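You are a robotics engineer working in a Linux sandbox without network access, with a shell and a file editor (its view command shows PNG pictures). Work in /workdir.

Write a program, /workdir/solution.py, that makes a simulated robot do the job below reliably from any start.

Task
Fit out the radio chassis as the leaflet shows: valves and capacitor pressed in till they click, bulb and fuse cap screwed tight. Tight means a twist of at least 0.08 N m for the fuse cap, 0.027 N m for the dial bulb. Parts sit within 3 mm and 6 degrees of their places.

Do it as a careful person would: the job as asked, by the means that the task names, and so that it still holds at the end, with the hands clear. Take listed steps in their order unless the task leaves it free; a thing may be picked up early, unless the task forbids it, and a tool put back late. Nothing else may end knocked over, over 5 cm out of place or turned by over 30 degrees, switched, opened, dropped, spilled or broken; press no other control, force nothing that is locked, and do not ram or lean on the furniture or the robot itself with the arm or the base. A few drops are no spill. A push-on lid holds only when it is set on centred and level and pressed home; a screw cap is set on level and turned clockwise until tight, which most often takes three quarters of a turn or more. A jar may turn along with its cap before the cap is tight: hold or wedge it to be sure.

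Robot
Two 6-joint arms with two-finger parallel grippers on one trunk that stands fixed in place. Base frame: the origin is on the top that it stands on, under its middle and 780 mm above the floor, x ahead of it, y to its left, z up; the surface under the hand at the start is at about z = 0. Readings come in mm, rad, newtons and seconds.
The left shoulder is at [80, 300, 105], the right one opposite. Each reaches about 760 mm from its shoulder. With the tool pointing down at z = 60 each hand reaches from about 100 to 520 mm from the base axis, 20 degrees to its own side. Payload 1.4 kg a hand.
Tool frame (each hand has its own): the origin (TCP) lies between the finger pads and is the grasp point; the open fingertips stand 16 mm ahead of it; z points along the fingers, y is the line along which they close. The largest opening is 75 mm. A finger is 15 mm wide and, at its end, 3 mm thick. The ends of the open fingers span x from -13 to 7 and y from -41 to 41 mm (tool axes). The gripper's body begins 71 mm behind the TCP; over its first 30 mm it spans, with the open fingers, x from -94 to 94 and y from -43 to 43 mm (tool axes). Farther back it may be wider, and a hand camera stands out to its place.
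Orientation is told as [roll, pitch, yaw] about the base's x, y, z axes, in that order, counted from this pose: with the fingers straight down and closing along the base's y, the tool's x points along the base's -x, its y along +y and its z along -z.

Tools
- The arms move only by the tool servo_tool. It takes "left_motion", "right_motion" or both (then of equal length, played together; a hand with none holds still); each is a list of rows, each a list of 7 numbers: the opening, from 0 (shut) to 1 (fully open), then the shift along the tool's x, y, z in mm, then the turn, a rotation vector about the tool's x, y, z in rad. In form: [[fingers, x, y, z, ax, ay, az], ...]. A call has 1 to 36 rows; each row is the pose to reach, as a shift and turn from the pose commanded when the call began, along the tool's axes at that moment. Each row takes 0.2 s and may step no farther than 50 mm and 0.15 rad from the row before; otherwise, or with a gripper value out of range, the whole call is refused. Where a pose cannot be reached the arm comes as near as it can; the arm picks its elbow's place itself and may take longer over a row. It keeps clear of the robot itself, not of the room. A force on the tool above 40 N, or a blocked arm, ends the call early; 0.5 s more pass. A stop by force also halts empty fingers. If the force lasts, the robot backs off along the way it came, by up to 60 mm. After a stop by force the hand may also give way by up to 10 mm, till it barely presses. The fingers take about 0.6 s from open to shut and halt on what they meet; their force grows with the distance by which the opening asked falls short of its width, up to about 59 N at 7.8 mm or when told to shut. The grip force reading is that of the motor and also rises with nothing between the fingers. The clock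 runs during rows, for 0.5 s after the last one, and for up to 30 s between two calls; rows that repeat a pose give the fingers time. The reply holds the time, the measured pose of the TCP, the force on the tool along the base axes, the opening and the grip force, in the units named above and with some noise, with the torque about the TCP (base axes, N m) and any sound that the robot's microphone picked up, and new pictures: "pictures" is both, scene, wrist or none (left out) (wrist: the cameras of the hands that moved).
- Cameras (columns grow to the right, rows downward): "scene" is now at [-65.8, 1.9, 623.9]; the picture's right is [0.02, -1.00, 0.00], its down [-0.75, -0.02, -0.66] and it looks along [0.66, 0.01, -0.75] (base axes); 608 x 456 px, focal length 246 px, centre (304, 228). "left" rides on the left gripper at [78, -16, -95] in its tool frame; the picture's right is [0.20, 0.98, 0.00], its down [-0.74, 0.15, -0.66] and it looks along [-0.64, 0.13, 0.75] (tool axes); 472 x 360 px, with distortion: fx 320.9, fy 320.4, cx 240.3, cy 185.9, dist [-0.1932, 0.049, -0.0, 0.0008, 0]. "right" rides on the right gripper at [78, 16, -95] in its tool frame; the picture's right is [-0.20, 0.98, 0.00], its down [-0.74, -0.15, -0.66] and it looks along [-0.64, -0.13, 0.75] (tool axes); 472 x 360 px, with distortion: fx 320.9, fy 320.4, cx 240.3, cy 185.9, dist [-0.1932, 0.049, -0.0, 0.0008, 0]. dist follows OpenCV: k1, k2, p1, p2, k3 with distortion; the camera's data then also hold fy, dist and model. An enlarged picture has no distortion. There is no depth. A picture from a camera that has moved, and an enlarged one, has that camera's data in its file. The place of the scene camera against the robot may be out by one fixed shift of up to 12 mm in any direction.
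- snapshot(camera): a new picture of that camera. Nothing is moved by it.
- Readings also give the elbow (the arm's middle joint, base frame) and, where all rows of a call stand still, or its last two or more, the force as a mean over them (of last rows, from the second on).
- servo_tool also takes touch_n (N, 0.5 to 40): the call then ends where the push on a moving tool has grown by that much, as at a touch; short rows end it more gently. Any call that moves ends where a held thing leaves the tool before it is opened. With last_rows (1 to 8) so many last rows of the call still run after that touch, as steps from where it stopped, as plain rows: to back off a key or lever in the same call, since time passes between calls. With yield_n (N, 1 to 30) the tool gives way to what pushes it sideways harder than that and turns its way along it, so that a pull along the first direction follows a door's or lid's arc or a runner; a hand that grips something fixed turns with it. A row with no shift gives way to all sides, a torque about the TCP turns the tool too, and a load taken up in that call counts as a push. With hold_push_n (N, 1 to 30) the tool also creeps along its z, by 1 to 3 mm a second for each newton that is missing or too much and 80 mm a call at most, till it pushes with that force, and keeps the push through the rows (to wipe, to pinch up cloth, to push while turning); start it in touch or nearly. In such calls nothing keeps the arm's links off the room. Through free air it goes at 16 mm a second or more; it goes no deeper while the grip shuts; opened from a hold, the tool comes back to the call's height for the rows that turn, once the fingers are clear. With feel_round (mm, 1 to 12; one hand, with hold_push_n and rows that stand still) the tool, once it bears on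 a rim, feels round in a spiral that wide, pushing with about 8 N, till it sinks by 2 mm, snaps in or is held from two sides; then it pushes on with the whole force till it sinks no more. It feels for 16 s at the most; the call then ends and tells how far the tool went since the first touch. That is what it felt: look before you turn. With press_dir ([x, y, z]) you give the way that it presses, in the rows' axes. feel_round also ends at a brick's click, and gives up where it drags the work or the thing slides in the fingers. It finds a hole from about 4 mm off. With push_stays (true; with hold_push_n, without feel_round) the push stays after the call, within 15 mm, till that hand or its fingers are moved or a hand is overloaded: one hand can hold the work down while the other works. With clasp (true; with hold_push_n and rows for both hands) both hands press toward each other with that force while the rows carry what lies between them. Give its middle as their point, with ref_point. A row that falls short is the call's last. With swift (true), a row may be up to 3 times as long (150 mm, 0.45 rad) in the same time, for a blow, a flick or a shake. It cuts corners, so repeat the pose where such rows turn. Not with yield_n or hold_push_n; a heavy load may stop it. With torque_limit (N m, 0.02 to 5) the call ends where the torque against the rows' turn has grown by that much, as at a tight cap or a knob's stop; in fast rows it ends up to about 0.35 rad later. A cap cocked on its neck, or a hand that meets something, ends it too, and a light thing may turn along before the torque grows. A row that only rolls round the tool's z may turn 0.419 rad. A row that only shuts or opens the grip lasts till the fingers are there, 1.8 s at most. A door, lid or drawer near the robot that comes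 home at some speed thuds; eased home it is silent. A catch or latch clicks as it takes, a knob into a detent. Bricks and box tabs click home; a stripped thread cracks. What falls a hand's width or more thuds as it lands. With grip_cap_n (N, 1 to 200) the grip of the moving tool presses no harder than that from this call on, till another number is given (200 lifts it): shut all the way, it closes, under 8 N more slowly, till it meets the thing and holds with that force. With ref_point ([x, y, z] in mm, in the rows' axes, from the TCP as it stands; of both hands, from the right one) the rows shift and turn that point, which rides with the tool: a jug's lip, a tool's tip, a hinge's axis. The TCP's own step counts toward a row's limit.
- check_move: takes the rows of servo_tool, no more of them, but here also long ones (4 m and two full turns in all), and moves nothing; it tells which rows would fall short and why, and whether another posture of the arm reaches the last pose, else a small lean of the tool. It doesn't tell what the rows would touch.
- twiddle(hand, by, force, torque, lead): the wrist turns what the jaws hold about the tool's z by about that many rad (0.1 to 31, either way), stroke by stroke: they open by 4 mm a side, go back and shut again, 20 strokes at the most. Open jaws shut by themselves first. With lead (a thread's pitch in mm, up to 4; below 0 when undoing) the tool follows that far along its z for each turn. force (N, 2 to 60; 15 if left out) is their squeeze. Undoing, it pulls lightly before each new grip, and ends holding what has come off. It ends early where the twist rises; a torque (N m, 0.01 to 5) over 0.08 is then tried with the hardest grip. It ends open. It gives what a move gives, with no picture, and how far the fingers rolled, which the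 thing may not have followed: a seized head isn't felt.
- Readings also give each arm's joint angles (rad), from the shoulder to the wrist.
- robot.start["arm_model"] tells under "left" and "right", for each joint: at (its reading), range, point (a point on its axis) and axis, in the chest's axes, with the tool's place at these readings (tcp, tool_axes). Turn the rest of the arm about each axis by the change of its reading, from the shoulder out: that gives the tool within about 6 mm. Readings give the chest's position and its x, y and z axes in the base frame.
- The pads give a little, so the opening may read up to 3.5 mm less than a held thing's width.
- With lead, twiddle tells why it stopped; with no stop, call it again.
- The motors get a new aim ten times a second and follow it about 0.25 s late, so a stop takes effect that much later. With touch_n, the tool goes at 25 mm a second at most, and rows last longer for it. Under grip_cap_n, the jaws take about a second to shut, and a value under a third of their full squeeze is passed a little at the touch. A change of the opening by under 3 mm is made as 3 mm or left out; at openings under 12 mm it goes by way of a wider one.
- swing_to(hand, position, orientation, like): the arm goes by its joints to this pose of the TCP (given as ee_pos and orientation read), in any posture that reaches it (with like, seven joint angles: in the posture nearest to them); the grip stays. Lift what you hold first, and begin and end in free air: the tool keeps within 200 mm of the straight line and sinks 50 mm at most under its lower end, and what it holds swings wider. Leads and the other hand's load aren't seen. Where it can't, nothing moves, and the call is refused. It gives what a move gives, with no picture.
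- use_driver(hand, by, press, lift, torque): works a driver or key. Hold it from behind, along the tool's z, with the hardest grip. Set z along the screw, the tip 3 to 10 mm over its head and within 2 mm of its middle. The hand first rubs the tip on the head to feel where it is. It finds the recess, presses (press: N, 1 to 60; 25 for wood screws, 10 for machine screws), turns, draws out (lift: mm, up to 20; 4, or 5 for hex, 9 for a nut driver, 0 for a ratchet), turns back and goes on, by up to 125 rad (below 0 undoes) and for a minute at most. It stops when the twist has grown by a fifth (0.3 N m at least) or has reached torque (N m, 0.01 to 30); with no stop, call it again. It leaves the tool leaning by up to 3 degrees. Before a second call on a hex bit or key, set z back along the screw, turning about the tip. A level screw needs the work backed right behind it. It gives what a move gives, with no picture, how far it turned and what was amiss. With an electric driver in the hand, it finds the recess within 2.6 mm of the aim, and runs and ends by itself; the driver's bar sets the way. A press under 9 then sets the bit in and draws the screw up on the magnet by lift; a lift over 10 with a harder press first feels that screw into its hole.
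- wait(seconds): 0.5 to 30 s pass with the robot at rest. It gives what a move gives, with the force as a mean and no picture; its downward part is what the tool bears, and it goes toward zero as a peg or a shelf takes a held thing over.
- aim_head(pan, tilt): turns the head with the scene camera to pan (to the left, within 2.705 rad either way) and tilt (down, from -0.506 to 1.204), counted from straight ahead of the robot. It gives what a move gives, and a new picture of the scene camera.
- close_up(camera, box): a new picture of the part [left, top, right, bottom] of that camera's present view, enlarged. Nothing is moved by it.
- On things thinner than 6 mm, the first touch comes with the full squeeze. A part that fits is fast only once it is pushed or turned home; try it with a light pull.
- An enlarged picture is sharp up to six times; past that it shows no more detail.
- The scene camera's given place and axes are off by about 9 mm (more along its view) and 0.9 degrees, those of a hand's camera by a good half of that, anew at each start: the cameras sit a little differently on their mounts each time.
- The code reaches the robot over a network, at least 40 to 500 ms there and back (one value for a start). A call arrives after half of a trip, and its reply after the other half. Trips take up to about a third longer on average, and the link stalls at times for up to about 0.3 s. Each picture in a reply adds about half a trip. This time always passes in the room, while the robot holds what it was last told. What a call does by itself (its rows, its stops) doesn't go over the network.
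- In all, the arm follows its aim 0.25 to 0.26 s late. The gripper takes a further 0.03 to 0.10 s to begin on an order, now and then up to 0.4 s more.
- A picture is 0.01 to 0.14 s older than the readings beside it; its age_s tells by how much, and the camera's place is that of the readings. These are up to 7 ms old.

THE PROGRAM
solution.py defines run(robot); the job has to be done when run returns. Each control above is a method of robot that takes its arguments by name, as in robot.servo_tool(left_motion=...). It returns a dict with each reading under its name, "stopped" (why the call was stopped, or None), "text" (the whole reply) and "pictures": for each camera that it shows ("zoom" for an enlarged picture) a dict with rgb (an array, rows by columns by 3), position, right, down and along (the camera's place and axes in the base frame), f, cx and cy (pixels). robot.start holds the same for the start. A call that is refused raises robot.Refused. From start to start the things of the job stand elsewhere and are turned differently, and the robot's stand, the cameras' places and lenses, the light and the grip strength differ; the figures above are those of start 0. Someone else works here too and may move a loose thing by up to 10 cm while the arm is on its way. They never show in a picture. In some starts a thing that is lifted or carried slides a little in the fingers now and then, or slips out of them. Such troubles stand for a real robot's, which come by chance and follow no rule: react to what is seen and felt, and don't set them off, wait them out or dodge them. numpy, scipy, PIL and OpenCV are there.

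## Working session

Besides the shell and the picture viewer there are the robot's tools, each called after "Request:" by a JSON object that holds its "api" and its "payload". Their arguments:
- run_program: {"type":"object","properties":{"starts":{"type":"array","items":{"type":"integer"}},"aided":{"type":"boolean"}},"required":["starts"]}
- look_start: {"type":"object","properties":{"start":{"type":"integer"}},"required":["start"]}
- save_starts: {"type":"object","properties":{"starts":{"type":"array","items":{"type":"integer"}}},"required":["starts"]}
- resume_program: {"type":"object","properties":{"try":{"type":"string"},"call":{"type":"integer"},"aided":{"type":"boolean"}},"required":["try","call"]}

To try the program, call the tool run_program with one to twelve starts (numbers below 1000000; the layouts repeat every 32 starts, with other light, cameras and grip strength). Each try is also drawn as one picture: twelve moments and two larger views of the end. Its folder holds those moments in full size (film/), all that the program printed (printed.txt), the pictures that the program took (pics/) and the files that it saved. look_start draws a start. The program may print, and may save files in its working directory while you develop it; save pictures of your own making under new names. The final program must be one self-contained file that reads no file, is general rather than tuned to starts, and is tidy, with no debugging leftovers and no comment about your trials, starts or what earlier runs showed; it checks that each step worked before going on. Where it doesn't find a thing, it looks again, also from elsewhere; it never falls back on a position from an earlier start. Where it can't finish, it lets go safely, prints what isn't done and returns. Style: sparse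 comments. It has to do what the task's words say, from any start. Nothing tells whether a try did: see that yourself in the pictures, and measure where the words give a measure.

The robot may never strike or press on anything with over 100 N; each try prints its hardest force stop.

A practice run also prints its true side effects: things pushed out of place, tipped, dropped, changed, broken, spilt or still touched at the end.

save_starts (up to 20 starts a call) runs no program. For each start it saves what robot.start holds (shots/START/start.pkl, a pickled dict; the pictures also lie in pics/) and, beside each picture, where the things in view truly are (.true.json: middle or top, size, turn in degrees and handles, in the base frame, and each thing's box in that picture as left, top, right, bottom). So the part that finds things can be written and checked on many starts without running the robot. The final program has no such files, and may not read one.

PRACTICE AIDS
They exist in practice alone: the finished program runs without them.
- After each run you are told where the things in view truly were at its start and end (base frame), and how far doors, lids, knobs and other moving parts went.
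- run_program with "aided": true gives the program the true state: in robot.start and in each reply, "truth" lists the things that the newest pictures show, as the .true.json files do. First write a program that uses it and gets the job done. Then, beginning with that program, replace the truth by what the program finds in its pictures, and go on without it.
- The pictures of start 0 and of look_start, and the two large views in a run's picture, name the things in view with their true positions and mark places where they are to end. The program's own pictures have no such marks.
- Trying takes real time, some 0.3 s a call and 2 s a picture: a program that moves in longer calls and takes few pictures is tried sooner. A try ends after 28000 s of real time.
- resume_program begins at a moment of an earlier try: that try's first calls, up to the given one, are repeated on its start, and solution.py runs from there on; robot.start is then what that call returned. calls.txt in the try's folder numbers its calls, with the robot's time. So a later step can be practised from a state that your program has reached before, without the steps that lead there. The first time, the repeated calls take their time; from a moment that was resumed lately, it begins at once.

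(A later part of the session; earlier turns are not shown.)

```bash
cd /workdir && sed -n 1,150p src/model.py && cat src/find.py
```

```text
# ---------------------------------------------------------------- the kit, in the chassis frame (mm)

PLATE = 56.8
BOARD = 9.0
# x, y, outer radius, inner radius, height
TUBES = {
    'bulb': (-7.55, -146.0, 7.45, 5.0, 9.6),
    'fuse': (45.7, -135.95, 10.0, 6.4, 19.7),
    'large valve': (40.65, 43.25, 20.3, 16.75, 8.5),
    'capacitor': (40.65, -18.2, 18.85, 15.15, 8.5),
    'red valve': (40.65, -77.6, 17.35, 13.65, 8.5),
    'left': (-39.8, 125.8, 14.8, 11.25, 8.5),
    'middle': (-39.8, 13.05, 14.8, 11.25, 8.5),
    'right': (-39.8, -99.7, 14.8, 11.25, 8.5),
}
FRAMES = {'silver coil': (-39.8, 69.4, 15.5, 13.4, 8.45), 'copper coil': (-39.8, -43.3, 15.5, 13.4, 8.45)}
SOCKETS = {**TUBES, **FRAMES}
BODY = ([-80, -162, BOARD], [80, 162, PLATE])
CORE = ([23.2, 88.85, PLATE], [58.4, 153.7, PLATE + 51.5])
WINDING = ([11, 100, PLATE + 6], [71, 143, PLATE + 46])
KNOBS = [([-94, y - 12, 25], [-80, y + 12, 52]) for y in (-135, 135)]
CHASSIS = [Block(corners(*box)) for box in [BODY, CORE, WINDING] + KNOBS]
BOARD_BOX = ([-115, -375, 0], [115, 375, BOARD])
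HOLDERS = [(-75, -215, 12.5, 8), (-75, -277, 12, 8)]
LEAFLET, LEAFLET_POSE = ([0, -212, 0], [60, 212, 330]), shift([117, 0, 0]) @ about(1, 0.63)
FURNITURE = [(block, np.eye(4)) for block in CHASSIS] + [(Block(corners(*LEAFLET)), LEAFLET_POSE)]
BULK = [box_solid(*box) for box in [BODY, CORE, WINDING] + KNOBS] + [box_solid(*LEAFLET, LEAFLET_POSE)]
FIXTURES = BULK + [Solid(shift([x, y, BOARD]), [r, h]) for x, y, r, h in HOLDERS]
FIXTURES += [Solid(shift([x, y, PLATE]), [r] * (1 + (name in FRAMES)) + [h]) for name, (x, y, r, _, h) in SOCKETS.items()]
COLLARS = [(Block(np.vstack([circle(r, z, 4)[0] for z in (0, h)])), shift([x, y, PLATE])) for x, y, r, _, h in TUBES.values()]
COLLARS += [(Block(corners([-r, -r, 0], [r, r, h])), shift([x, y, PLATE])) for x, y, r, _, h in FRAMES.values()]
COLLARS += [(Block(np.vstack([circle(r, z, 4)[0] for z in (0, h)])), shift([x, y, BOARD])) for x, y, r, h in HOLDERS]
PLATE_SPOTS = [(-55, -138), (-38, -138), (-60, -14), (-60, 41), (-60, -72), (-60, 98), (0, -110)]
FLOORS = [box_solid(*BOARD_BOX), box_solid([-900, -900, -80], [900, 900, 0])]


def chassis_edges(eye, step):
    lines = []
    for x, y, outer, inner, h in TUBES.values():
        lines += [circle(r, PLATE + h, step, (x, y))[:2] for r in (outer, inner)]
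        P, tangent, out = circle(outer, PLATE, step, (x, y))
        near = out @ (eye - [x, y, 0]) > outer
        lines.append((P[near], tangent[near]))
        P, tangent, _ = circle(inner, PLATE, step, (x, y))
        mouth = P + (eye - P) * h / max(eye[2] - PLATE, 1)
        clear = np.hypot(mouth[:, 0] - x, mouth[:, 1] - y) < inner - 0.5
        lines.append((P[clear], tangent[clear]))
    for x, y, outer, inner, h in FRAMES.values():
        lines += box_edges([x - outer, y - outer, PLATE], [x + outer, y + outer, PLATE + h], eye, step)
        rim = corners([x - inner, y - inner, PLATE + h], [x + inner, y + inner, PLATE + h])[[0, 2, 6, 4, 0]]
        lines += [segment(a, b, step) for a, b in zip(rim, rim[1:])]
    rim = corners([-79.2, -162, PLATE], [79.2, 162, PLATE])[[0, 2, 6, 4, 0]]
    lines += [segment(a, b, 2 * step) for a, b in zip(rim, rim[1:])]
    lines += [circle(2.2, PLATE + 1.1, step, (-73.2, y))[:2] for y in np.linspace(-154, 154, 6)]
    lines += box_edges(*CORE, eye, 1.5 * step)
    P, tangent = joined(lines)
    seen = ~(CHASSIS[1].hides(P, eye, -1) | CHASSIS[2].hides(P, eye, 1))
    return P[seen], tangent[seen]


def landmarks(eye, step):
    P, tangent = joined(box_edges(*BOARD_BOX, eye, 3 * step) + [circle(r, BOARD + h, step, (x, y))[:2] for x, y, r, h in HOLDERS])
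    seen = ~hidden(P, eye, FURNITURE)
    return joined([(P[seen], tangent[seen]), chassis_edges(eye, step)])


# ranges of brightness, warmth and redness against the board
COLOURS = {
    'dark': [(-9, -0.45), (-0.45, 0.1), (-0.1, 0.2)],
    'grey': [(-0.9, 0.35), (-0.5, -0.14), (-0.08, 0.15)],
    'metal': [(-0.4, 9), (-0.55, -0.14), (-0.1, 0.15)],
    'amber': [(-0.8, 9), (0.1, 1.2), (-0.9, -0.22)],
    'red': [(-9, 9), (0, 1.5), (0.4, 2)],
    'blue': [(-9, 9), (-1.5, -0.5), (-0.05, 0.4)],
    'copper': [(-9, 9), (0.52, 2), (-0.35, 0.35)],
}


class Kind:
    """A kind of part: its outline as (height, radius), the circles that show on it, where to grip it, and its colours upward.

    Where both ends have the same shape, spot is the height and radius of the dark spot that one of them has.
    Glass and mirrors show a fainter outline: usual is how well the part matches a picture."""

    def __init__(self, name, outline, marks, grips, zones, core=None, spot=None, square=False, rise=35, squeeze=200, usual=0.77):
        self.name, self.outline, self.marks, self.grips, self.square = name, outline, marks, grips, square
        self.borders, self.colours = zones[1::2], np.array([list(COLOURS).index(colour) for colour in zones[::2]])
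        self.length, self.radius = outline[-1][0], max(r for _, r in outline)
        self.spot, self.rise, self.squeeze, self.usual = spot, rise, squeeze, usual
        self.core = []
        if core:
            low, high, disc, stem, dome = core
            self.core = [(low, 0), (low, disc), (low + 0.6, disc), (low + 0.6, stem),
                         (high - 0.6, stem), (high - 0.6, disc), (high, disc), (high, 0)]
            self.opaque = np.array(self.core + outline[2:4] + [(z, stem) for z in np.linspace(low, high, 8)] + [dome]).T
        r = self.radius
        self.box = ([-r, -r, 0], [r, r, self.length])
        rings = [circle(r, z, r / 2)[0] for z, r in outline if r > 0]
        self.block = Block(corners(*self.box) if square else np.vstack(rings))
        self.middle = shift([0, 0, self.length / 2])

    def width(self, height):
        return 2 * np.interp(height + np.arange(-8, 9), *np.array(self.outline).T).max()

    def contour(self, eye, step):
        if self.square:
            dot = [circle(*self.spot[::-1], step)[:2]] if eye[2] > self.length + 10 else []
            return joined(box_edges(*self.box, eye, step, 1.0, step >= 2) + dot)
        lines = lathe_edges(self.outline, self.marks, eye, step)
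        if not self.core:
            return joined(lines)
        P, tangent = joined(lines + lathe_edges(self.core, [self.core[2][0], self.core[5][0]], eye, step))
        z, r = self.opaque
        share = (z - P[:, 2:]) / (eye[2] - P[:, 2:] + 1e-9)
        passing = np.hypot(*(P[:, k:k + 1] + share * (eye[k] - P[:, k:k + 1]) for k in (0, 1)))
        seen = ~((share > 0) & (share < 1) & (passing < r - 0.3)).any(1)
        return P[seen], tangent[seen]

    def frame(self, T, border):
        return apply(T, corners(np.subtract(self.box[0], border), np.add(self.box[1], border)))

    def solid(self, T):
        return Solid(T @ self.middle, [self.radius] * (1 + self.square) + [self.length / 2])

    def balls(self):
        radius = self.radius * (1.3 if self.square else 1.05)
        heights = np.linspace(0.7 * radius, self.length - 0.7 * radius, 5)
        return np.c_[heights[:, None] * UP, np.full(5, radius)]


SMALL = Kind('small valve', [(0, 0), (0, 9.8), (1.4, 10.7), (20, 10.7), (20.1, 10.55), (53, 10.5), (59.1, 8), (62, 2.3), (62, 0)],
             [20], [42, 34], ['dark', 20, 'grey'], core=(23.4, 45.6, 8.1, 5.4, (53.5, 9.6)), usual=0.66)
LARGE = Kind('large valve', [(0, 0), (0, 15.6), (1.2, 16.4), (19.6, 16.4), (19.7, 14.5), (23.9, 15.15), (54.7, 19.5),
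                             (74.1, 14.05), (83.8, 13.5), (91, 4.05), (91, 0)], [19.6], [54], ['dark', 20, 'grey'],
             core=(23.1, 74.3, 12.4, 8.1, (80, 12.9)), usual=0.66)
RED = Kind('red valve', [(0, 0), (0, 13.15), (19.6, 13.15), (25.1, 13.45), (47.1, 15.8), (67.4, 11.55), (79, 4), (79, 0)],
           [0, 19.6, 79], [47], ['dark', 20, 'red'])
CAPACITOR = Kind('capacitor', [(0, 0), (0, 13.85), (1.7, 14.85), (49.6, 15), (55.9, 15.05), (66.6, 14.6), (68, 12.2), (68, 0)],
                 [49.6, 55.9, 68], [48, 38], ['blue', 50, 'metal', 56, 'blue'])
BULB = Kind('bulb', [(0, 0), (0, 3.7), (1.4, 4.7), (11.8, 4.9), (16.9, 7.8), (28.5, 7.7), (31.7, 5.7), (34, 3.8), (34, 0)],
            [11.8], [24], ['amber'], squeeze=25)
FUSE = Kind('fuse', [(0, 0), (0, 6.35), (6.6, 6.45), (29, 6.45), (36, 6.35), (36, 0)], [0, 6.6, 29, 36], [30], ['metal'])
CAP = Kind('fuse cap', [(0, 0), (0, 10.4), (0, 13.35), (30, 13.35), (30, 0)], [0, 30], [20], ['dark'], spot=(0, 10.4))
CAN = Kind('screening can', [(0, 0), (0, 16.75), (12.3, 16.85), (54.4, 16.85), (67.7, 16.7), (70, 15.05), (70, 4.85), (70, 0)],
           [0, 12.3, 54.4, 67.7, 70], [48, 38], ['dark', 0, 'metal'], rise=72, usual=0.68)
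COPPER, SILVER = (Kind(name, [(0, 0), (0, 13), (56, 13), (56, 0)], [], [44, 36], [colour], spot=(56.5, 3.9), square=True)
                  for name, colour in [('copper coil', 'copper'), ('silver coil', 'metal')])
KINDS = [BULB, FUSE, CAP, LARGE, CAPACITOR, RED, SMALL, CAN, COPPER, SILVER]


# ---------------------------------------------------------------- finding the parts

AREA = ([-280, -520], [230, 520])
LEAST_MERIT = -0.13


def grid(lo, hi, step):
    return np.stack(np.meshgrid(*(np.arange(a, b + 1e-6, step) for a, b in zip(lo, hi)), indexing='ij'), -1).reshape(-1, len(lo))


def board_hue(views):
    """The board's colour in these views of one camera; all other colours are told against it."""
    P = grid([-110, -370, BOARD], [110, 370, BOARD], 8)
    found = []
    for view in views:
        uv = view.project(P)
        seen = view.shows(uv) & ~hidden(P, view.T[:3, 3], view.covers + FURNITURE, 3)
        found.append(view.lookup(view.hues(), uv[seen]))
    return np.median(np.vstack(found), 0)


def prepare(view, hue):
    """Sorts the pixels by colour, and notes how far the view reaches at each."""
    hues = view.hues() - hue.astype(np.float32)
    warmth, redness = hues[..., 1], hues[..., 2]
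    maps = [np.min([np.minimum(hues[..., k] - lo, hi - hues[..., k]) / soft for k, ((lo, hi), soft) in
                    enumerate(zip(ranges, (0.3, 0.08, 0.08)))], 0) for ranges in COLOURS.values()]
    view.colours = np.stack([(255 * np.clip(m + 0.5, 0, 1)).astype(np.uint8) for m in maps], -1)
    view.bare = (warmth > -0.09) & (warmth < 0.55) & (np.abs(redness + 0.15 * warmth) < 0.11) & (hues[..., 0] > -1.0)
    rays = view.rays(grid([0.5, 0.5], [view.h, view.w], 2)[:, ::-1]) * view.f / 0.55
    share = np.ones(len(rays))
    for block, T in FURNITURE:
        share = np.minimum(share, block.entry(apply(inv(T), view.T[:3, 3]), rays @ T[:3, :3], 2))
    view.depth = cv2.resize((share * view.f / 0.55).reshape(-1, (view.w + 1) // 2).astype(np.int16), (view.w, view.h),
                            interpolation=cv2.INTER_NEAREST)
    for block, T in view.covers:
        blank(view, block, T, 5)
    return view


def prepared(views):
    hue = board_hue(views)
    return [prepare(view, hue) for view in views]


def blank(view, block, T, border):
    """Takes what the body covers out of the view."""
    P = apply(inv(view.T) @ T, block.points)
    if P[:, 2].max() > 20:
        outline = [cv2.convexHull(np.round(view.pixels(np.maximum(P, [-np.inf, -np.inf, 5]))).astype(np.int32))]
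        cv2.fillPoly(view.depth, outline, 0)
        cv2.polylines(view.depth, outline, True, 0, 2 * border)


class Stencil:
    """A few points of a kind's contour for each side from which it may be seen, to try many poses at once."""

    POINTS, SPOTS = 56, 10
    made = {}

    def __init__(self, kind):
        self.kind, found = kind, []
        for rise in np.radians(np.arange(-85, 90, 10)):
            for turn in np.radians(np.arange(-37.5, 45, 15) if kind.square else [0]):
                eye = apply(kind.middle @ about(2, turn) @ about(1, -rise), [400, 0, 0])
                P, tangent = kind.contour(eye, 1.0)
                order = np.cumsum(np.linalg.norm(np.cross(tangent, unit(eye - P)), axis=1))
                chosen = np.searchsorted(order, (np.arange(self.POINTS) + 0.5) / self.POINTS * order[-1])
                found.append([P[chosen], tangent[chosen]])
        self.contours = np.array(found, np.float32)
        self.heights = (np.arange(self.SPOTS) + 0.5) / self.SPOTS * kind.length
        self.radii = np.interp(self.heights, *np.array(kind.outline).T)

    @classmethod
    def of(cls, kind):
        if kind not in cls.made:
            cls.made[kind] = cls(kind)
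        return cls.made[kind]

    def tally(self, poses, view, edges):
        """For each pose, the sums of colour matches, of their weights, of edge matches and of theirs."""
        kind, T = self.kind, (inv(view.T) @ poses).astype(np.float32)
        eye = unit(np.einsum('kij,ki->kj', T[:, :3, :3], -apply(T, kind.middle[:3, 3])))
        rise, bearing = np.arcsin(eye[:, 2]), np.arctan2(eye[:, 1], eye[:, 0])
        across = unit(np.cross(T[:, :3, 3], T[:, :3, 2]))[:, None] * (-1) ** np.arange(self.SPOTS)[:, None]
        axis = T[:, None, :3, 3] + self.heights[:, None] * T[:, None, :3, 2]
        met = self.heights + self.radii * np.tan(rise)[:, None]
        colour = kind.colours[np.searchsorted(kind.borders, met)]
        row, column, weight = self.places(view, axis + 0.4 * self.radii[:, None] * across, kind.radius)
        if 'metal' == list(COLOURS)[kind.colours[-1]]:
            # upright sides mirror the table
            weight = weight * np.where((poses[:, 2:3, 2] > 0.7) & (met < kind.length), 0.05, 1)
        inside = view.colours[row, column, colour]
        row, column, clear = self.places(view, axis + (kind.radius * (1 + 0.3 * kind.square) + 4) * across, kind.radius)
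        sums = [((inside - 0.7 * clear * view.colours[row, column, colour]) * weight).mean(1) / 255, weight.mean(1)]
        if not edges:
            return sums + [0 * rise, 0 * rise]
        index, turn = np.clip(np.degrees(rise) / 10 + 9, 0, 17).astype(int), bearing
        if kind.square:
            turn = np.round(bearing / (np.pi / 2)) * np.pi / 2
            index = 6 * index + np.clip(np.degrees(bearing - turn) / 15 + 3, 0, 5).astype(int)
        R = T[:, :3, :3] @ about(2, turn)[:, :3, :3].astype(np.float32)
        P, tangent = np.moveaxis(self.contours[index] @ np.swapaxes(R, 1, 2)[:, None], 1, 0)
        P = P + T[:, None, :3, 3]
        d = tangent[..., :2] * P[..., 2:] - P[..., :2] * tangent[..., 2:]
        k = np.round(np.arctan2(d[..., 0], -d[..., 1]) * 12 / np.pi).astype(int) % 12
        row, column, weight = self.places(view, P, 4)
        return sums + [(view.oriented(2)[row, column, k] * weight).mean(1) / 255, weight.mean(1)]

    @staticmethod
    def places(view, P, slack):
        uv = view.pixels(P)
        row, column = (np.clip(uv[..., k] + 0.5, 0, size - 1).astype(int) for k, size in ((1, view.h), (0, view.w)))
        return row, column, (view.shows(uv) & (P[..., 2] > 30) & (P[..., 2] < view.depth[row, column] + slack)).astype(np.float32)

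    def match(self, poses, views, edges=True):
        """How well the colours and the edges agree with each pose, in 0..1, and how many views' worth show it."""
        sums, middles = np.zeros((4, len(poses))), apply(poses, self.kind.middle[:3, 3])
        for view in views:
            P = apply(inv(view.T), middles)
            near = np.flatnonzero(view.shows(view.pixels(P), -20) & (P[:, 2] > 30) & (P[:, 2] < view.f / 0.5))
            for chunk in np.array_split(near, len(near) // 2000 + 1) if len(near) else []:
                sums[:, chunk] += self.tally(poses[chunk], view, edges)
        return (sums[0] + 0.03) / (sums[1] + 0.15), (sums[2] + 0.06) / (sums[3] + 0.3), sums[3 if edges else 1]

    def score(self, poses, views):
        colour, edge, _ = self.match(poses, views)
        return 0.35 * colour + 0.65 * edge

    def climb(self, T, views):
        """The best pose round about, and its score."""
        rng, spread = np.random.default_rng(0), leeway(self.kind, T)
        for scale in (1, 0.6, 0.35, 0.2):
            poses = displaced(self.kind, T, np.vstack([np.zeros(6), rng.normal(size=(120, 6)) * spread * scale]), np.eye(3))
            score = self.score(poses, views)
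            T = poses[score.argmax()]
        return T, score.max()


def flipped(kind, T):
    return T @ kind.middle @ about(0, np.pi) @ inv(kind.middle)


def right_way(kind, T, view, bodies):
    """The pose, turned over if the spot is not at the end where it belongs; None if neither end is in plain view."""
    (height, radius), eye = kind.spot, view.T[:3, 3]
    P, tangent, _ = circle(radius, height, 1)
    for way in (T, flipped(kind, T)):
        facing = unit(apply(inv(way), eye) - height * UP)[2] * (1 if height else -1)
        uv, ahead = (view.project(apply(way, points)) for points in (P, P + 0.1 * tangent))
        if facing > 0.33 and view.shows(uv).all() and not hidden(apply(way, P), eye, view.covers + bodies, 0.5).any():
            return way if view.edge_support(uv, ahead - uv, 3).mean() > 0.75 else flipped(kind, way)
    return None


def leeway(kind, T):
    """How a resting part may differ from a rough pose."""
    if abs(T[2, 2]) > 0.8:
        return np.array([3, 3, 0.8, 0.005, 0.005, 0.2])
    ends = apply(T, [[x, y, z] for x in (-12, 12) for y in (-12, 12) for z in (-5, kind.length + 5)])
    floors = floor_at(ends[:, 0], ends[:, 1])
    return np.array([3, 3, 1, 0.03, 0.03, 0.12] if floors.min() == floors.max() < PLATE else [3, 3, 4, 0.15, 0.15, 0.12])


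def search_area(places):
    """Spots on the floor, all over the working area and round these places."""
    xy = grid(np.subtract(AREA[0], 140), np.add(AREA[1], 140), 4.0)
    inside = ((xy >= AREA[0]) & (xy <= AREA[1])).all(1)
    xy = xy[np.any([inside] + [np.linalg.norm(xy - place[:2], axis=1) < 140 for place in places], 0)]
    return np.c_[xy, floor_at(*xy.T)]


def candidates(kind, views, spots, solids, count):
    """The likeliest resting poses of a part of this kind."""
    stencil, found = Stencil.of(kind), []
    for tilt, turns in [(0, np.arange(0, 1.57, 0.26) if kind.square else [0]), (np.pi / 2, np.arange(0, 6.28, np.pi / 15))]:
        height = kind.radius if tilt else kind.length / 2
        shapes = shift(height * UP) @ about(2, np.array(turns, float)) @ about(1, tilt) @ inv(kind.middle)
        probes = [shift(spots) @ shape for shape in shapes[::3]]
        seeds = spots[np.max([stencil.match(poses, views, False)[0] for poses in probes], 0) > 0.35]
        seeds = seeds[np.min([solid.distance((seeds + height * UP).astype(np.float32)) for solid in solids], 0) > kind.radius - 7]
        if not len(seeds):
            continue
        scores = np.array([stencil.score(shift(seeds) @ shape, views) for shape in shapes])
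        for _ in range(count):
            turn, k = np.unravel_index(scores.argmax(), scores.shape)
            if scores[turn, k] > 0.35:
                T = shift(seeds[k]) @ shapes[turn]
                found += [stencil.climb(way, views) for way in ([T, flipped(kind, T)] if tilt else [T])]
            scores[:, np.linalg.norm(seeds - seeds[k], axis=1) < 15] = 0
    found.sort(key=lambda f: -f[1])
    return [f for k, f in enumerate(found) if not any(alike(kind, f[0], T, 5, 0.3) for T, _ in found[:k])]


def appraise(kind, T, views, bodies):
    """Fits a rough pose to the views that show it; gives the pose and how far above the usual it scores."""
    stencil = Stencil.of(kind)
    views = [view for view in views if stencil.match(T[None], [view])[2][0] > 0.4]
    if not views:
        return T, -1.0
    T = fit_part(kind, T, views, leeway(kind, T), [2, 1, 0.6], bodies).T
    fits = [fit_part(kind, T, [view], np.r_[1, 1, 0.5, [0.01] * 3], [1, 0.6], bodies) for view in views]
    fine = np.average([fit.score for fit in fits], weights=[fit.count + 1 for fit in fits])
    return T, (fine + stencil.score(T[None], views)[0]) / 2 - kind.usual


def intrudes(kind, T, solids):
    balls = kind.balls()
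    return clearance([(apply(T, balls[:, :3])[None], balls[:, 3])], solids, 0)[0] < -7.5


def surest(pool, wanted):
    """Of the poses that match best all together, with none in another's way, the best one."""
    worth = np.array([merit - LEAST_MERIT + kind.radius * kind.length / 20000 for kind, _, merit in pool])
    rows, limits = [[entry[0] is kind for entry in pool] for kind in KINDS], [wanted.count(kind) for kind in KINDS]
    for i, (kind, T, _) in enumerate(pool):
        for j, (other, P, _) in enumerate(pool):
            if i != j and alike(kind, T, P, 110, 4) and intrudes(kind, T, [other.solid(P)]):
                rows.append([k in (i, j) for k in range(len(pool))])
                limits.append(1)
    chosen = milp(-worth, integrality=1, bounds=(0, 1), constraints=(np.array(rows, float), 0, limits)).x
    return pool[np.argmax(worth * chosen)][:2]


def search(views, known, spots, solids):
    """Finds the kit in the views: where the known parts were, and at the spots that the solids leave free."""
    wanted, parts, bodies, solids = list(KIT), [], FURNITURE + COLLARS[-2:], list(solids)

    def accept(part):
        parts.append(part)
        wanted.remove(part.kind)
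        bodies.append((part.kind.block, part.T))
        solids.append(part.kind.solid(part.T))
        for view in views:
            blank(view, *bodies[-1], 1)

    def fits_in(kind, T):
        return kind in wanted and not intrudes(kind, T, solids)

    for part in known:
        if floor_at(*part.T[:2, 3]) == PLATE:
            accept(part)
    for _ in range(2):
        guesses = [(part.kind, part.T) for part in known if fits_in(part.kind, part.T)]
        for kind in [kind for kind in KINDS if kind in wanted]:
            found = [f for f in candidates(kind, views, spots, solids, 4 + 2 * wanted.count(kind)) if fits_in(kind, f[0])]
            guesses += [(kind, T) for T, score in found[:3 + 3 * wanted.count(kind)] if score > kind.usual - 0.15]
        pool = [(kind, *appraise(kind, T, views, bodies)) for kind, T in guesses]
        while good := [entry for entry in pool if entry[2] > LEAST_MERIT and fits_in(*entry[:2])]:
            kind, T = surest(good, wanted)
            accept(Part(kind, T))
            parts[-1].merit = [e[2] for e in good if e[1] is T][0]  # DEV
            pool = [(k, *appraise(k, P, views, bodies)) if np.linalg.norm((P - T)[:3, 3]) < 130 else (k, P, m)
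                    for k, P, m in pool if m > -0.2 and fits_in(k, P)]
    return parts


class Clutter:
    """Whatever else stands on the table: the room that no view shows bare table through."""

    LO, HI, STEP = np.array([-250, -700, 2.5]), np.array([290, 650, 163]), 5.0

    def __init__(self, views, feet):
        shape = ((self.HI - self.LO) // self.STEP + 1).astype(int)
        free, foreign = np.zeros((2, *shape), np.uint8)
        xy = grid(self.LO[:2], self.HI[:2], self.STEP)
        bare = [cv2.morphologyEx(view.bare.astype(np.uint8), cv2.MORPH_OPEN, np.ones((3, 3))) > 0 for view in views]

        def votes(view, mask, z):
            P = apply(inv(view.T), np.c_[xy, np.full(len(xy), z)])
            row, column, seen = Stencil.places(view, P, 0)
            return (mask[row, column] & (seen > 0)).reshape(shape[:2])

        _, labels, stats, _ = cv2.connectedComponentsWithStats((sum(votes(v, b, 0) for v, b in zip(views, bare)) > 1).astype(np.uint8))
        top = np.zeros(shape[:2], np.uint8)
        cv2.fillPoly(top, [cv2.convexHull(cv2.findNonZero((labels == 1 + stats[1:, 4].argmax()).astype(np.uint8)))], 1)
        for view, mask in zip(views, bare):
            ends = view.on_plane(grid([0, 0], [view.h - 1, view.w - 1], 1)[:, ::-1], 0).reshape(view.h, view.w, 3)
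            cells = np.clip((ends[..., :2] - self.LO[:2]) / self.STEP + 0.5, 0, shape[:2] - 1).astype(int)
            strange = ~mask & (top[cells[..., 0], cells[..., 1]] > 0) & (view.depth >= view.depth.max())
            for k in range(shape[2]):
                free[..., k] += votes(view, mask, self.LO[2] + k * self.STEP)
                foreign[..., k] += votes(view, strange, self.LO[2] + k * self.STEP)
        taken = (foreign > 1) & (foreign > 4 * free)
        # what is low on the board is shadow
        taken[..., :6] = np.where((floor_at(*xy.T) > 0).reshape(shape[0], -1, 1), taken[..., 2:7].all(2, keepdims=True), taken[..., :6])
        taken &= (np.linalg.norm(xy[:, None] - feet, axis=2).min(1) > 120).reshape(shape[0], -1, 1)
        taken = ndimage.binary_opening(np.logical_and.accumulate(taken, 2), np.ones((2, 2, 1)))
        self.heights = taken.sum(2) * self.STEP  # DEV
        self.field = (ndimage.distance_transform_edt(~taken, self.STEP) - self.STEP / 2).astype(np.float32)
        self.give = 0.0

    def distance(self, P):
        inside = np.clip(P, self.LO, self.HI - 1)
        near = ndimage.map_coordinates(self.field, np.moveaxis((inside - self.LO) / self.STEP, -1, 0), order=1, mode='nearest')
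        return near + np.linalg.norm(P - inside, axis=-1) + self.give
```

```bash
cd /workdir && cp solution.py tmp/final_v1.py && md5sum solution.py && grep -nE "open\(|workdir|truth|note\(|DEV" solution.py
```

```text
6164dd4802f7567fe57fb372b0be2d2f  solution.py
```

Request:
{"api": "run_program", "payload": {"starts": [16,17,18,19,20,21,22,23], "aided": false}}

```text
start 16: the program ran to its end; ended at 1636 s after 855 calls; force stops 0; side effects: none; picture: runs/027_start16/film.png
truly, at the start (base frame, mm): radio chassis middle [384.0, -80.0, 59.0], turned -90.0 degrees; screening can middle [390.0, 135.0, 44.0], turned -90.0 degrees; screening can middle [540.0, 243.0, 17.0], turned 91.0 degrees; screening can middle [390.0, -295.0, 44.0], turned -90.0 degrees; silver coil middle [400.0, 226.0, 37.0], turned 25.0 degrees; copper coil middle [403.0, -407.0, 37.0], turned 122.0 degrees; fuse cartridge middle [315.0, -295.0, 27.0], turned -90.0 degrees; small valve middle [252.0, -107.0, 11.0], turned 178.0 degrees; small valve middle [311.0, 233.0, 20.0], turned 27.0 degrees; small valve middle [376.0, 349.0, 11.0], turned 154.0 degrees; large valve middle [465.0, 135.0, 55.0], turned -90.0 degrees; red valve middle [465.0, -295.0, 49.0], turned -90.0 degrees; blue capacitor middle [477.0, -504.0, 15.0], turned -88.0 degrees; fuse cap middle [358.0, -479.0, 15.0], turned -154.0 degrees; dial bulb middle [289.0, -352.0, 17.0], turned 134.0 degrees; radio board middle [390.0, -80.0, 9.0], turned -90.0 degrees
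truly, at the end (base frame, mm): radio chassis middle [384.0, -80.0, 59.0], turned -90.0 degrees; screening can middle [350.0, 45.0, 92.0], turned -92.0 degrees; screening can middle [349.0, -178.0, 92.0], turned -150.0 degrees; screening can middle [350.0, -66.0, 92.0], turned -55.0 degrees; silver coil middle [350.0, -11.0, 85.0], turned 89.0 degrees; copper coil middle [350.0, -123.0, 85.0], turned 180.0 degrees; small valve middle [350.0, -67.0, 88.0], turned 67.0 degrees; large valve middle [430.0, -37.0, 103.0], turned -113.0 degrees; red valve middle [430.0, -157.0, 97.0], turned -76.0 degrees; blue capacitor middle [430.0, -98.0, 91.0], turned -115.0 degrees; fuse cap middle [435.0, -215.0, 84.0], turned -109.0 degrees; dial bulb middle [382.0, -225.0, 74.0], turned -147.0 degrees; battery middle [240.0, -540.0, 25.0], turned -48.0 degrees; rechargeable battery middle [300.0, -540.0, 25.0], turned -71.0 degrees; battery middle [240.0, -585.0, 25.0], turned 161.0 degrees; rechargeable battery middle [300.0, -585.0, 25.0], turned -180.0 degrees
truly, parts that move: number wheel turns from 0 (shut) to 270 (open) degrees: 0 at the start, 0 to 0 on the way, 0 at the end; coin counter switch slides from 0 (shut) to 25 (open) mm: 0 at the start, 0 to 0 on the way, 0 at the end
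All 14 parts are fitted.

start 17: the program ran to its end; ended at 1471 s after 835 calls; force stops 0; side effects: none; picture: runs/027_start17/film.png
truly, at the start (base frame, mm): radio chassis middle [384.0, 20.0, 59.0], turned -90.0 degrees; screening can middle [390.0, 235.0, 44.0], turned -90.0 degrees; screening can middle [540.0, 376.0, 16.0], turned 90.0 degrees; screening can middle [394.0, -184.0, 44.0], turned -120.0 degrees; silver coil middle [442.0, 370.0, 37.0], turned -178.0 degrees; copper coil middle [276.0, -222.0, 37.0], turned 89.0 degrees; fuse cartridge middle [324.0, -179.0, 27.0], turned -103.0 degrees; small valve middle [315.0, 235.0, 40.0], turned -90.0 degrees; small valve middle [374.0, 387.0, 20.0], turned 37.0 degrees; small valve middle [300.0, 438.0, 11.0], turned 159.0 degrees; large valve middle [465.0, 235.0, 55.0], turned -90.0 degrees; red valve middle [465.0, -195.0, 49.0], turned -90.0 degrees; blue capacitor middle [533.0, -312.0, 15.0], turned 4.0 degrees; fuse cap middle [378.0, -385.0, 15.0], turned -10.0 degrees; dial bulb middle [453.0, -232.0, 17.0], turned 2.0 degrees; rechargeable battery middle [300.0, -440.0, 25.0], turned -71.0 degrees
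truly, at the end (base frame, mm): radio chassis middle [384.0, 20.0, 59.0], turned -90.0 degrees; screening can middle [351.0, 146.0, 92.0], turned -117.0 degrees; screening can middle [351.0, -78.0, 92.0], turned -116.0 degrees; screening can middle [352.0, 33.0, 92.0], turned -89.0 degrees; silver coil middle [351.0, 89.0, 85.0], turned 180.0 degrees; copper coil middle [351.0, -23.0, 85.0], turned 90.0 degrees; small valve middle [351.0, 33.0, 88.0], turned 40.0 degrees; small valve middle [351.0, -79.0, 88.0], turned 11.0 degrees; large valve middle [431.0, 63.0, 103.0], turned -110.0 degrees; red valve middle [431.0, -57.0, 97.0], turned -90.0 degrees; blue capacitor middle [431.0, 2.0, 91.0], turned 32.0 degrees; fuse cap middle [436.0, -115.0, 84.0], turned 48.0 degrees; dial bulb middle [383.0, -125.0, 74.0], turned -156.0 degrees; battery middle [240.0, -440.0, 25.0], turned -48.0 degrees; rechargeable battery middle [300.0, -440.0, 25.0], turned -71.0 degrees; battery middle [240.0, -485.0, 25.0], turned 161.0 degrees
truly, parts that move: number wheel turns from 0 (shut) to 270 (open) degrees: 0 at the start, 0 to 0 on the way, 0 at the end; coin counter switch slides from 0 (shut) to 25 (open) mm: 0 at the start, 0 to 0 on the way, 0 at the end
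All 14 parts are fitted.

start 18: the program ran to its end; ended at 1641 s after 952 calls; force stops 0; side effects: none; picture: runs/027_start18/film.png
truly, at the start (base frame, mm): radio chassis middle [384.0, -80.0, 59.0], turned -90.0 degrees; screening can middle [400.0, 116.0, 44.0], turned -173.0 degrees; screening can middle [229.0, 273.0, 35.0], turned 89.0 degrees; screening can middle [413.0, -294.0, 44.0], turned -46.0 degrees; silver coil middle [315.0, 221.0, 37.0], turned 175.0 degrees; copper coil middle [208.0, -478.0, 28.0], turned -73.0 degrees; fuse cartridge middle [251.0, -213.0, 6.0], turned 89.0 degrees; small valve middle [189.0, 180.0, 11.0], turned -87.0 degrees; small valve middle [454.0, 290.0, 19.0], turned -177.0 degrees; small valve middle [409.0, 199.0, 20.0], turned -73.0 degrees; large valve middle [465.0, 135.0, 55.0], turned -90.0 degrees; red valve middle [465.0, -295.0, 49.0], turned -90.0 degrees; blue capacitor middle [417.0, -453.0, 24.0], turned 0.0 degrees; fuse cap middle [322.0, -481.0, 13.0], turned 177.0 degrees; dial bulb middle [245.0, -352.0, 8.0], turned -126.0 degrees; radio board middle [390.0, -80.0, 9.0], turned -90.0 degrees
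truly, at the end (base frame, mm): radio chassis middle [384.0, -80.0, 59.0], turned -90.0 degrees; screening can middle [350.0, -179.0, 92.0], turned -152.0 degrees; screening can middle [351.0, 46.0, 92.0], turned 28.0 degrees; screening can middle [350.0, -67.0, 92.0], turned -13.0 degrees; silver coil middle [350.0, -11.0, 85.0], turned 179.0 degrees; copper coil middle [350.0, -123.0, 85.0], turned 0.0 degrees; small valve middle [350.0, -179.0, 88.0], turned -156.0 degrees; small valve middle [350.0, 45.0, 88.0], turned -13.0 degrees; large valve middle [430.0, -37.0, 103.0], turned -110.0 degrees; red valve middle [430.0, -157.0, 97.0], turned -74.0 degrees; blue capacitor middle [430.0, -98.0, 91.0], turned 90.0 degrees; fuse cap middle [435.0, -215.0, 84.0], turned 169.0 degrees; dial bulb middle [382.0, -225.0, 74.0], turned 144.0 degrees; rechargeable battery middle [300.0, -540.0, 25.0], turned -71.0 degrees; battery middle [240.0, -540.0, 25.0], turned -48.0 degrees; rechargeable battery middle [300.0, -585.0, 25.0], turned -180.0 degrees
truly, parts that move: number wheel turns from 0 (shut) to 270 (open) degrees: 0 at the start, 0 to 0 on the way, 0 at the end; coin counter switch slides from 0 (shut) to 25 (open) mm: 0 at the start, 0 to 0 on the way, 0 at the end
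Setback with the fuse: the fuse is not where it was
All 14 parts are fitted.

start 19: the program ran to its end; ended at 1667 s after 861 calls; force stops 0; side effects: none; picture: runs/027_start19/film.png
truly, at the start (base frame, mm): radio chassis middle [384.0, -80.0, 59.0], turned -90.0 degrees; screening can middle [390.0, 135.0, 44.0], turned -90.0 degrees; screening can middle [242.0, 327.0, 35.0], turned 178.0 degrees; screening can middle [403.0, -285.0, 44.0], turned 47.0 degrees; silver coil middle [287.0, 188.0, 37.0], turned -125.0 degrees; copper coil middle [481.0, -358.0, 37.0], turned -14.0 degrees; fuse cartridge middle [266.0, -217.0, 18.0], turned -61.0 degrees; small valve middle [183.0, 103.0, 11.0], turned -39.0 degrees; small valve middle [358.0, 261.0, 20.0], turned -29.0 degrees; small valve middle [452.0, 310.0, 11.0], turned 94.0 degrees; large valve middle [465.0, 135.0, 55.0], turned -90.0 degrees; red valve middle [465.0, -295.0, 49.0], turned -90.0 degrees; blue capacitor middle [605.0, -438.0, 15.0], turned 171.0 degrees; fuse cap middle [351.0, -447.0, 24.0], turned 124.0 degrees; dial bulb middle [219.0, -377.0, 8.0], turned -36.0 degrees; battery middle [240.0, -540.0, 25.0], turned -48.0 degrees
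truly, at the end (base frame, mm): radio chassis middle [384.0, -80.0, 59.0], turned -90.0 degrees; screening can middle [350.0, 46.0, 92.0], turned -86.0 degrees; screening can middle [350.0, -179.0, 92.0], turned 105.0 degrees; screening can middle [351.0, -67.0, 92.0], turned 79.0 degrees; silver coil middle [351.0, -11.0, 85.0], turned -90.0 degrees; copper coil middle [351.0, -123.0, 85.0], turned 0.0 degrees; small valve middle [351.0, 45.0, 88.0], turned -52.0 degrees; small valve middle [351.0, -179.0, 88.0], turned -6.0 degrees; large valve middle [431.0, -37.0, 103.0], turned -115.0 degrees; red valve middle [431.0, -157.0, 97.0], turned -78.0 degrees; blue capacitor middle [431.0, -98.0, 91.0], turned 51.0 degrees; fuse cap middle [436.0, -215.0, 84.0], turned 168.0 degrees; dial bulb middle [383.0, -225.0, 74.0], turned -122.0 degrees; rechargeable battery middle [300.0, -540.0, 25.0], turned -71.0 degrees; battery middle [240.0, -540.0, 25.0], turned -48.0 degrees; rechargeable battery middle [300.0, -585.0, 25.0], turned -180.0 degrees
truly, parts that move: number wheel turns from 0 (shut) to 270 (open) degrees: 0 at the start, 0 to 0 on the way, 0 at the end; coin counter switch slides from 0 (shut) to 25 (open) mm: 0 at the start, 0 to 0 on the way, 0 at the end; embosser lever turns from 0 (shut) to 35 (open) degrees: -0 at the start, -0 to -0 on the way, -0 at the end
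All 14 parts are fitted.

start 20: the program ran to its end; ended at 1641 s after 931 calls; force stops 0; side effects: none; picture: runs/027_start20/film.png
truly, at the start (base frame, mm): radio chassis middle [384.0, -80.0, 59.0], turned -90.0 degrees; screening can middle [390.0, 135.0, 44.0], turned -90.0 degrees; screening can middle [240.0, 221.0, 16.0], turned 90.0 degrees; screening can middle [390.0, -295.0, 44.0], turned -90.0 degrees; silver coil middle [455.0, 226.0, 37.0], turned -139.0 degrees; copper coil middle [190.0, -443.0, 28.0], turned -146.0 degrees; fuse cartridge middle [295.0, -271.0, 27.0], turned 78.0 degrees; small valve middle [253.0, 82.0, 16.0], turned -129.0 degrees; small valve middle [325.0, 329.0, 11.0], turned -153.0 degrees; small valve middle [527.0, 261.0, 15.0], turned -72.0 degrees; large valve middle [448.0, 115.0, 28.0], turned -5.0 degrees; red valve middle [465.0, -295.0, 49.0], turned -90.0 degrees; blue capacitor middle [237.0, -360.0, 15.0], turned -8.0 degrees; fuse cap middle [390.0, -453.0, 24.0], turned -129.0 degrees; dial bulb middle [441.0, -471.0, 8.0], turned 30.0 degrees; radio board middle [390.0, -80.0, 9.0], turned -90.0 degrees
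truly, at the end (base frame, mm): radio chassis middle [384.0, -80.0, 59.0], turned -90.0 degrees; screening can middle [351.0, 45.0, 92.0], turned -90.0 degrees; screening can middle [350.0, -179.0, 92.0], turned 139.0 degrees; screening can middle [350.0, -67.0, 92.0], turned -51.0 degrees; silver coil middle [350.0, -11.0, 85.0], turned -90.0 degrees; copper coil middle [351.0, -123.0, 85.0], turned 180.0 degrees; small valve middle [350.0, 45.0, 88.0], turned 58.0 degrees; small valve middle [350.0, -179.0, 88.0], turned -10.0 degrees; large valve middle [430.0, -37.0, 103.0], turned -31.0 degrees; red valve middle [430.0, -157.0, 97.0], turned -80.0 degrees; blue capacitor middle [430.0, -98.0, 91.0], turned 53.0 degrees; fuse cap middle [435.0, -215.0, 84.0], turned -104.0 degrees; dial bulb middle [382.0, -225.0, 74.0], turned -154.0 degrees; rechargeable battery middle [300.0, -540.0, 25.0], turned -71.0 degrees; battery middle [240.0, -540.0, 25.0], turned -48.0 degrees; rechargeable battery middle [300.0, -585.0, 25.0], turned -180.0 degrees
truly, parts that move: number wheel turns from 0 (shut) to 270 (open) degrees: 0 at the start, 0 to 0 on the way, 0 at the end; coin counter switch slides from 0 (shut) to 25 (open) mm: 0 at the start, 0 to 0 on the way, 0 at the end
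Setback with the screening can: the left arm does not get there
All 14 parts are fitted.

start 21: the program ran to its end; ended at 1377 s after 841 calls; force stops 0; side effects: none; picture: runs/027_start21/film.png
truly, at the start (base frame, mm): radio chassis middle [334.0, 20.0, 59.0], turned -90.0 degrees; screening can middle [340.0, 235.0, 44.0], turned -90.0 degrees; screening can middle [333.0, 476.0, 35.0], turned -162.0 degrees; screening can middle [295.0, -195.0, 44.0], turned 104.0 degrees; silver coil middle [332.0, 350.0, 37.0], turned -42.0 degrees; copper coil middle [478.0, -236.0, 28.0], turned -33.0 degrees; fuse cartridge middle [248.0, -189.0, 27.0], turned -179.0 degrees; small valve middle [178.0, 293.0, 11.0], turned 110.0 degrees; small valve middle [386.0, 293.0, 20.0], turned 83.0 degrees; small valve middle [513.0, 335.0, 11.0], turned -172.0 degrees; large valve middle [415.0, 235.0, 55.0], turned -90.0 degrees; red valve middle [415.0, -195.0, 49.0], turned -90.0 degrees; blue capacitor middle [355.0, -240.0, 24.0], turned 87.0 degrees; fuse cap middle [316.0, -354.0, 24.0], turned 145.0 degrees; dial bulb middle [195.0, -345.0, 8.0], turned -134.0 degrees; number wheel middle [455.0, -470.0, 52.0], turned to 0.0 degrees (shut 0.0, open 270.0)
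truly, at the end (base frame, mm): radio chassis middle [334.0, 20.0, 59.0], turned -90.0 degrees; screening can middle [301.0, 145.0, 92.0], turned -105.0 degrees; screening can middle [300.0, 33.0, 92.0], turned 120.0 degrees; screening can middle [301.0, -79.0, 92.0], turned 119.0 degrees; silver coil middle [300.0, 88.0, 85.0], turned -1.0 degrees; copper coil middle [300.0, -23.0, 85.0], turned 0.0 degrees; small valve middle [300.0, 33.0, 88.0], turned -24.0 degrees; small valve middle [300.0, 145.0, 88.0], turned 2.0 degrees; large valve middle [380.0, 62.0, 103.0], turned -106.0 degrees; red valve middle [380.0, -58.0, 97.0], turned -92.0 degrees; blue capacitor middle [380.0, 1.0, 91.0], turned 30.0 degrees; fuse cap middle [385.0, -116.0, 84.0], turned -164.0 degrees; dial bulb middle [332.0, -125.0, 74.0], turned 154.0 degrees; rechargeable battery middle [250.0, -440.0, 25.0], turned -71.0 degrees; battery middle [190.0, -440.0, 25.0], turned -48.0 degrees; rechargeable battery middle [250.0, -485.0, 25.0], turned -180.0 degrees
truly, parts that move: number wheel turns from 0 (shut) to 270 (open) degrees: 0 at the start, 0 to 0 on the way, 0 at the end; coin counter switch slides from 0 (shut) to 25 (open) mm: 0 at the start, 0 to 0 on the way, 0 at the end
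All 14 parts are fitted.

start 22: the program ran to its end; ended at 1432 s after 860 calls; force stops 0; side effects: none; picture: runs/027_start22/film.png
truly, at the start (base frame, mm): radio chassis middle [384.0, 20.0, 59.0], turned -90.0 degrees; screening can middle [390.0, 235.0, 44.0], turned -90.0 degrees; screening can middle [395.0, 364.0, 44.0], turned -117.0 degrees; screening can middle [390.0, -195.0, 44.0], turned -90.0 degrees; silver coil middle [256.0, 369.0, 28.0], turned 40.0 degrees; copper coil middle [444.0, -408.0, 13.0], turned 0.0 degrees; fuse cartridge middle [320.0, -170.0, 27.0], turned 33.0 degrees; small valve middle [349.0, 210.0, 20.0], turned -176.0 degrees; small valve middle [366.0, 435.0, 11.0], turned 0.0 degrees; small valve middle [557.0, 278.0, 11.0], turned 179.0 degrees; large valve middle [465.0, 235.0, 55.0], turned -90.0 degrees; red valve middle [465.0, -195.0, 49.0], turned -90.0 degrees; blue capacitor middle [453.0, -296.0, 24.0], turned 117.0 degrees; fuse cap middle [288.0, -342.0, 24.0], turned -53.0 degrees; dial bulb middle [279.0, -212.0, 17.0], turned -154.0 degrees; rechargeable battery middle [300.0, -440.0, 25.0], turned -71.0 degrees
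truly, at the end (base frame, mm): radio chassis middle [384.0, 20.0, 59.0], turned -90.0 degrees; screening can middle [350.0, 34.0, 92.0], turned -120.0 degrees; screening can middle [350.0, 145.0, 92.0], turned -159.0 degrees; screening can middle [350.0, -79.0, 92.0], turned -77.0 degrees; silver coil middle [351.0, 89.0, 85.0], turned -1.0 degrees; copper coil middle [350.0, -23.0, 85.0], turned -90.0 degrees; small valve middle [350.0, -79.0, 88.0], turned 9.0 degrees; small valve middle [350.0, 145.0, 88.0], turned -9.0 degrees; small valve middle [350.0, 33.0, 88.0], turned -72.0 degrees; large valve middle [430.0, 63.0, 103.0], turned -111.0 degrees; red valve middle [430.0, -57.0, 97.0], turned -85.0 degrees; blue capacitor middle [430.0, 2.0, 91.0], turned -54.0 degrees; fuse cap middle [435.0, -115.0, 84.0], turned -18.0 degrees; dial bulb middle [382.0, -125.0, 74.0], turned 176.0 degrees; rechargeable battery middle [300.0, -440.0, 25.0], turned -71.0 degrees; battery middle [240.0, -440.0, 25.0], turned -48.0 degrees
truly, parts that move: number wheel turns from 0 (shut) to 270 (open) degrees: 0 at the start, 0 to 0 on the way, 0 at the end; coin counter switch slides from 0 (shut) to 25 (open) mm: 0 at the start, 0 to 0 on the way, 0 at the end
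All 14 parts are fitted.

start 23: the program ran to its end; ended at 1718 s after 804 calls; force stops 0; side effects: none; picture: runs/027_start23/film.png
truly, at the start (base frame, mm): radio chassis middle [384.0, -80.0, 59.0], turned -90.0 degrees; screening can middle [390.0, 135.0, 44.0], turned -90.0 degrees; screening can middle [455.0, 292.0, 44.0], turned -10.0 degrees; screening can middle [373.0, -291.0, 44.0], turned 29.0 degrees; silver coil middle [199.0, 288.0, 28.0], turned 62.0 degrees; copper coil middle [523.0, -396.0, 28.0], turned -111.0 degrees; fuse cartridge middle [315.0, -295.0, 27.0], turned -90.0 degrees; small valve middle [226.0, 80.0, 11.0], turned -57.0 degrees; small valve middle [346.0, 161.0, 20.0], turned 21.0 degrees; small valve middle [249.0, 314.0, 11.0], turned -17.0 degrees; large valve middle [465.0, 135.0, 55.0], turned -90.0 degrees; red valve middle [465.0, -295.0, 49.0], turned -90.0 degrees; blue capacitor middle [456.0, -426.0, 24.0], turned -16.0 degrees; fuse cap middle [380.0, -444.0, 24.0], turned 73.0 degrees; dial bulb middle [283.0, -363.0, 17.0], turned 75.0 degrees; radio board middle [390.0, -80.0, 9.0], turned -90.0 degrees
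truly, at the end (base frame, mm): radio chassis middle [384.0, -80.0, 59.0], turned -90.0 degrees; screening can middle [350.0, -178.0, 92.0], turned -101.0 degrees; screening can middle [350.0, 46.0, 92.0], turned -53.0 degrees; screening can middle [350.0, -66.0, 92.0], turned 75.0 degrees; silver coil middle [351.0, -11.0, 85.0], turned -1.0 degrees; copper coil middle [351.0, -122.0, 85.0], turned -90.0 degrees; small valve middle [350.0, -67.0, 88.0], turned 23.0 degrees; large valve middle [430.0, -37.0, 103.0], turned -118.0 degrees; red valve middle [430.0, -157.0, 97.0], turned -72.0 degrees; blue capacitor middle [430.0, -98.0, 91.0], turned -61.0 degrees; fuse cap middle [435.0, -215.0, 84.0], turned 98.0 degrees; dial bulb middle [382.0, -225.0, 74.0], turned -125.0 degrees; rechargeable battery middle [300.0, -540.0, 25.0], turned -71.0 degrees; battery middle [240.0, -540.0, 25.0], turned -48.0 degrees; rechargeable battery middle [300.0, -585.0, 25.0], turned -180.0 degrees; battery middle [240.0, -585.0, 25.0], turned 161.0 degrees
truly, parts that move: number wheel turns from 0 (shut) to 270 (open) degrees: 0 at the start, 0 to 0 on the way, 0 at the end; coin counter switch slides from 0 (shut) to 25 (open) mm: 0 at the start, 0 to 0 on the way, 0 at the end
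All 14 parts are fitted.
```

```bash
cd /workdir && ls runs/027_start21 runs/027_start21/film && head -5 runs/027_start21/calls.txt | cut -c1-300 && for d in runs/027_start*; do echo $d $(grep -c snap $d/calls.txt) $(grep -ci -E "pop|thud|crack" $d/calls.txt) $(grep -c -i "torque" $d/calls.txt); done
```

```text
runs/027_start21:
calls.txt
film
film.png
pics
printed.txt
solution.py

runs/027_start21/film:
00_0s.png
01_31s.png
02_84s.png
03_123s.png
04_204s.png
05_333s.png
06_457s.png
07_699s.png
08_818s.png
09_958s.png
10_1182s.png
11_1377s.png
1 2.6 s servo_tool
2 5.4 s servo_tool
3 6.5 s aim_head
4 6.6 s close_up
5 9.3 s close_up
runs/027_start16 0 0 0
runs/027_start17 0 0 0
runs/027_start18 0 0 0
runs/027_start19 0 0 0
runs/027_start20 0 0 0
runs/027_start21 0 0 0
runs/027_start22 0 0 0
runs/027_start23 0 0 0
```

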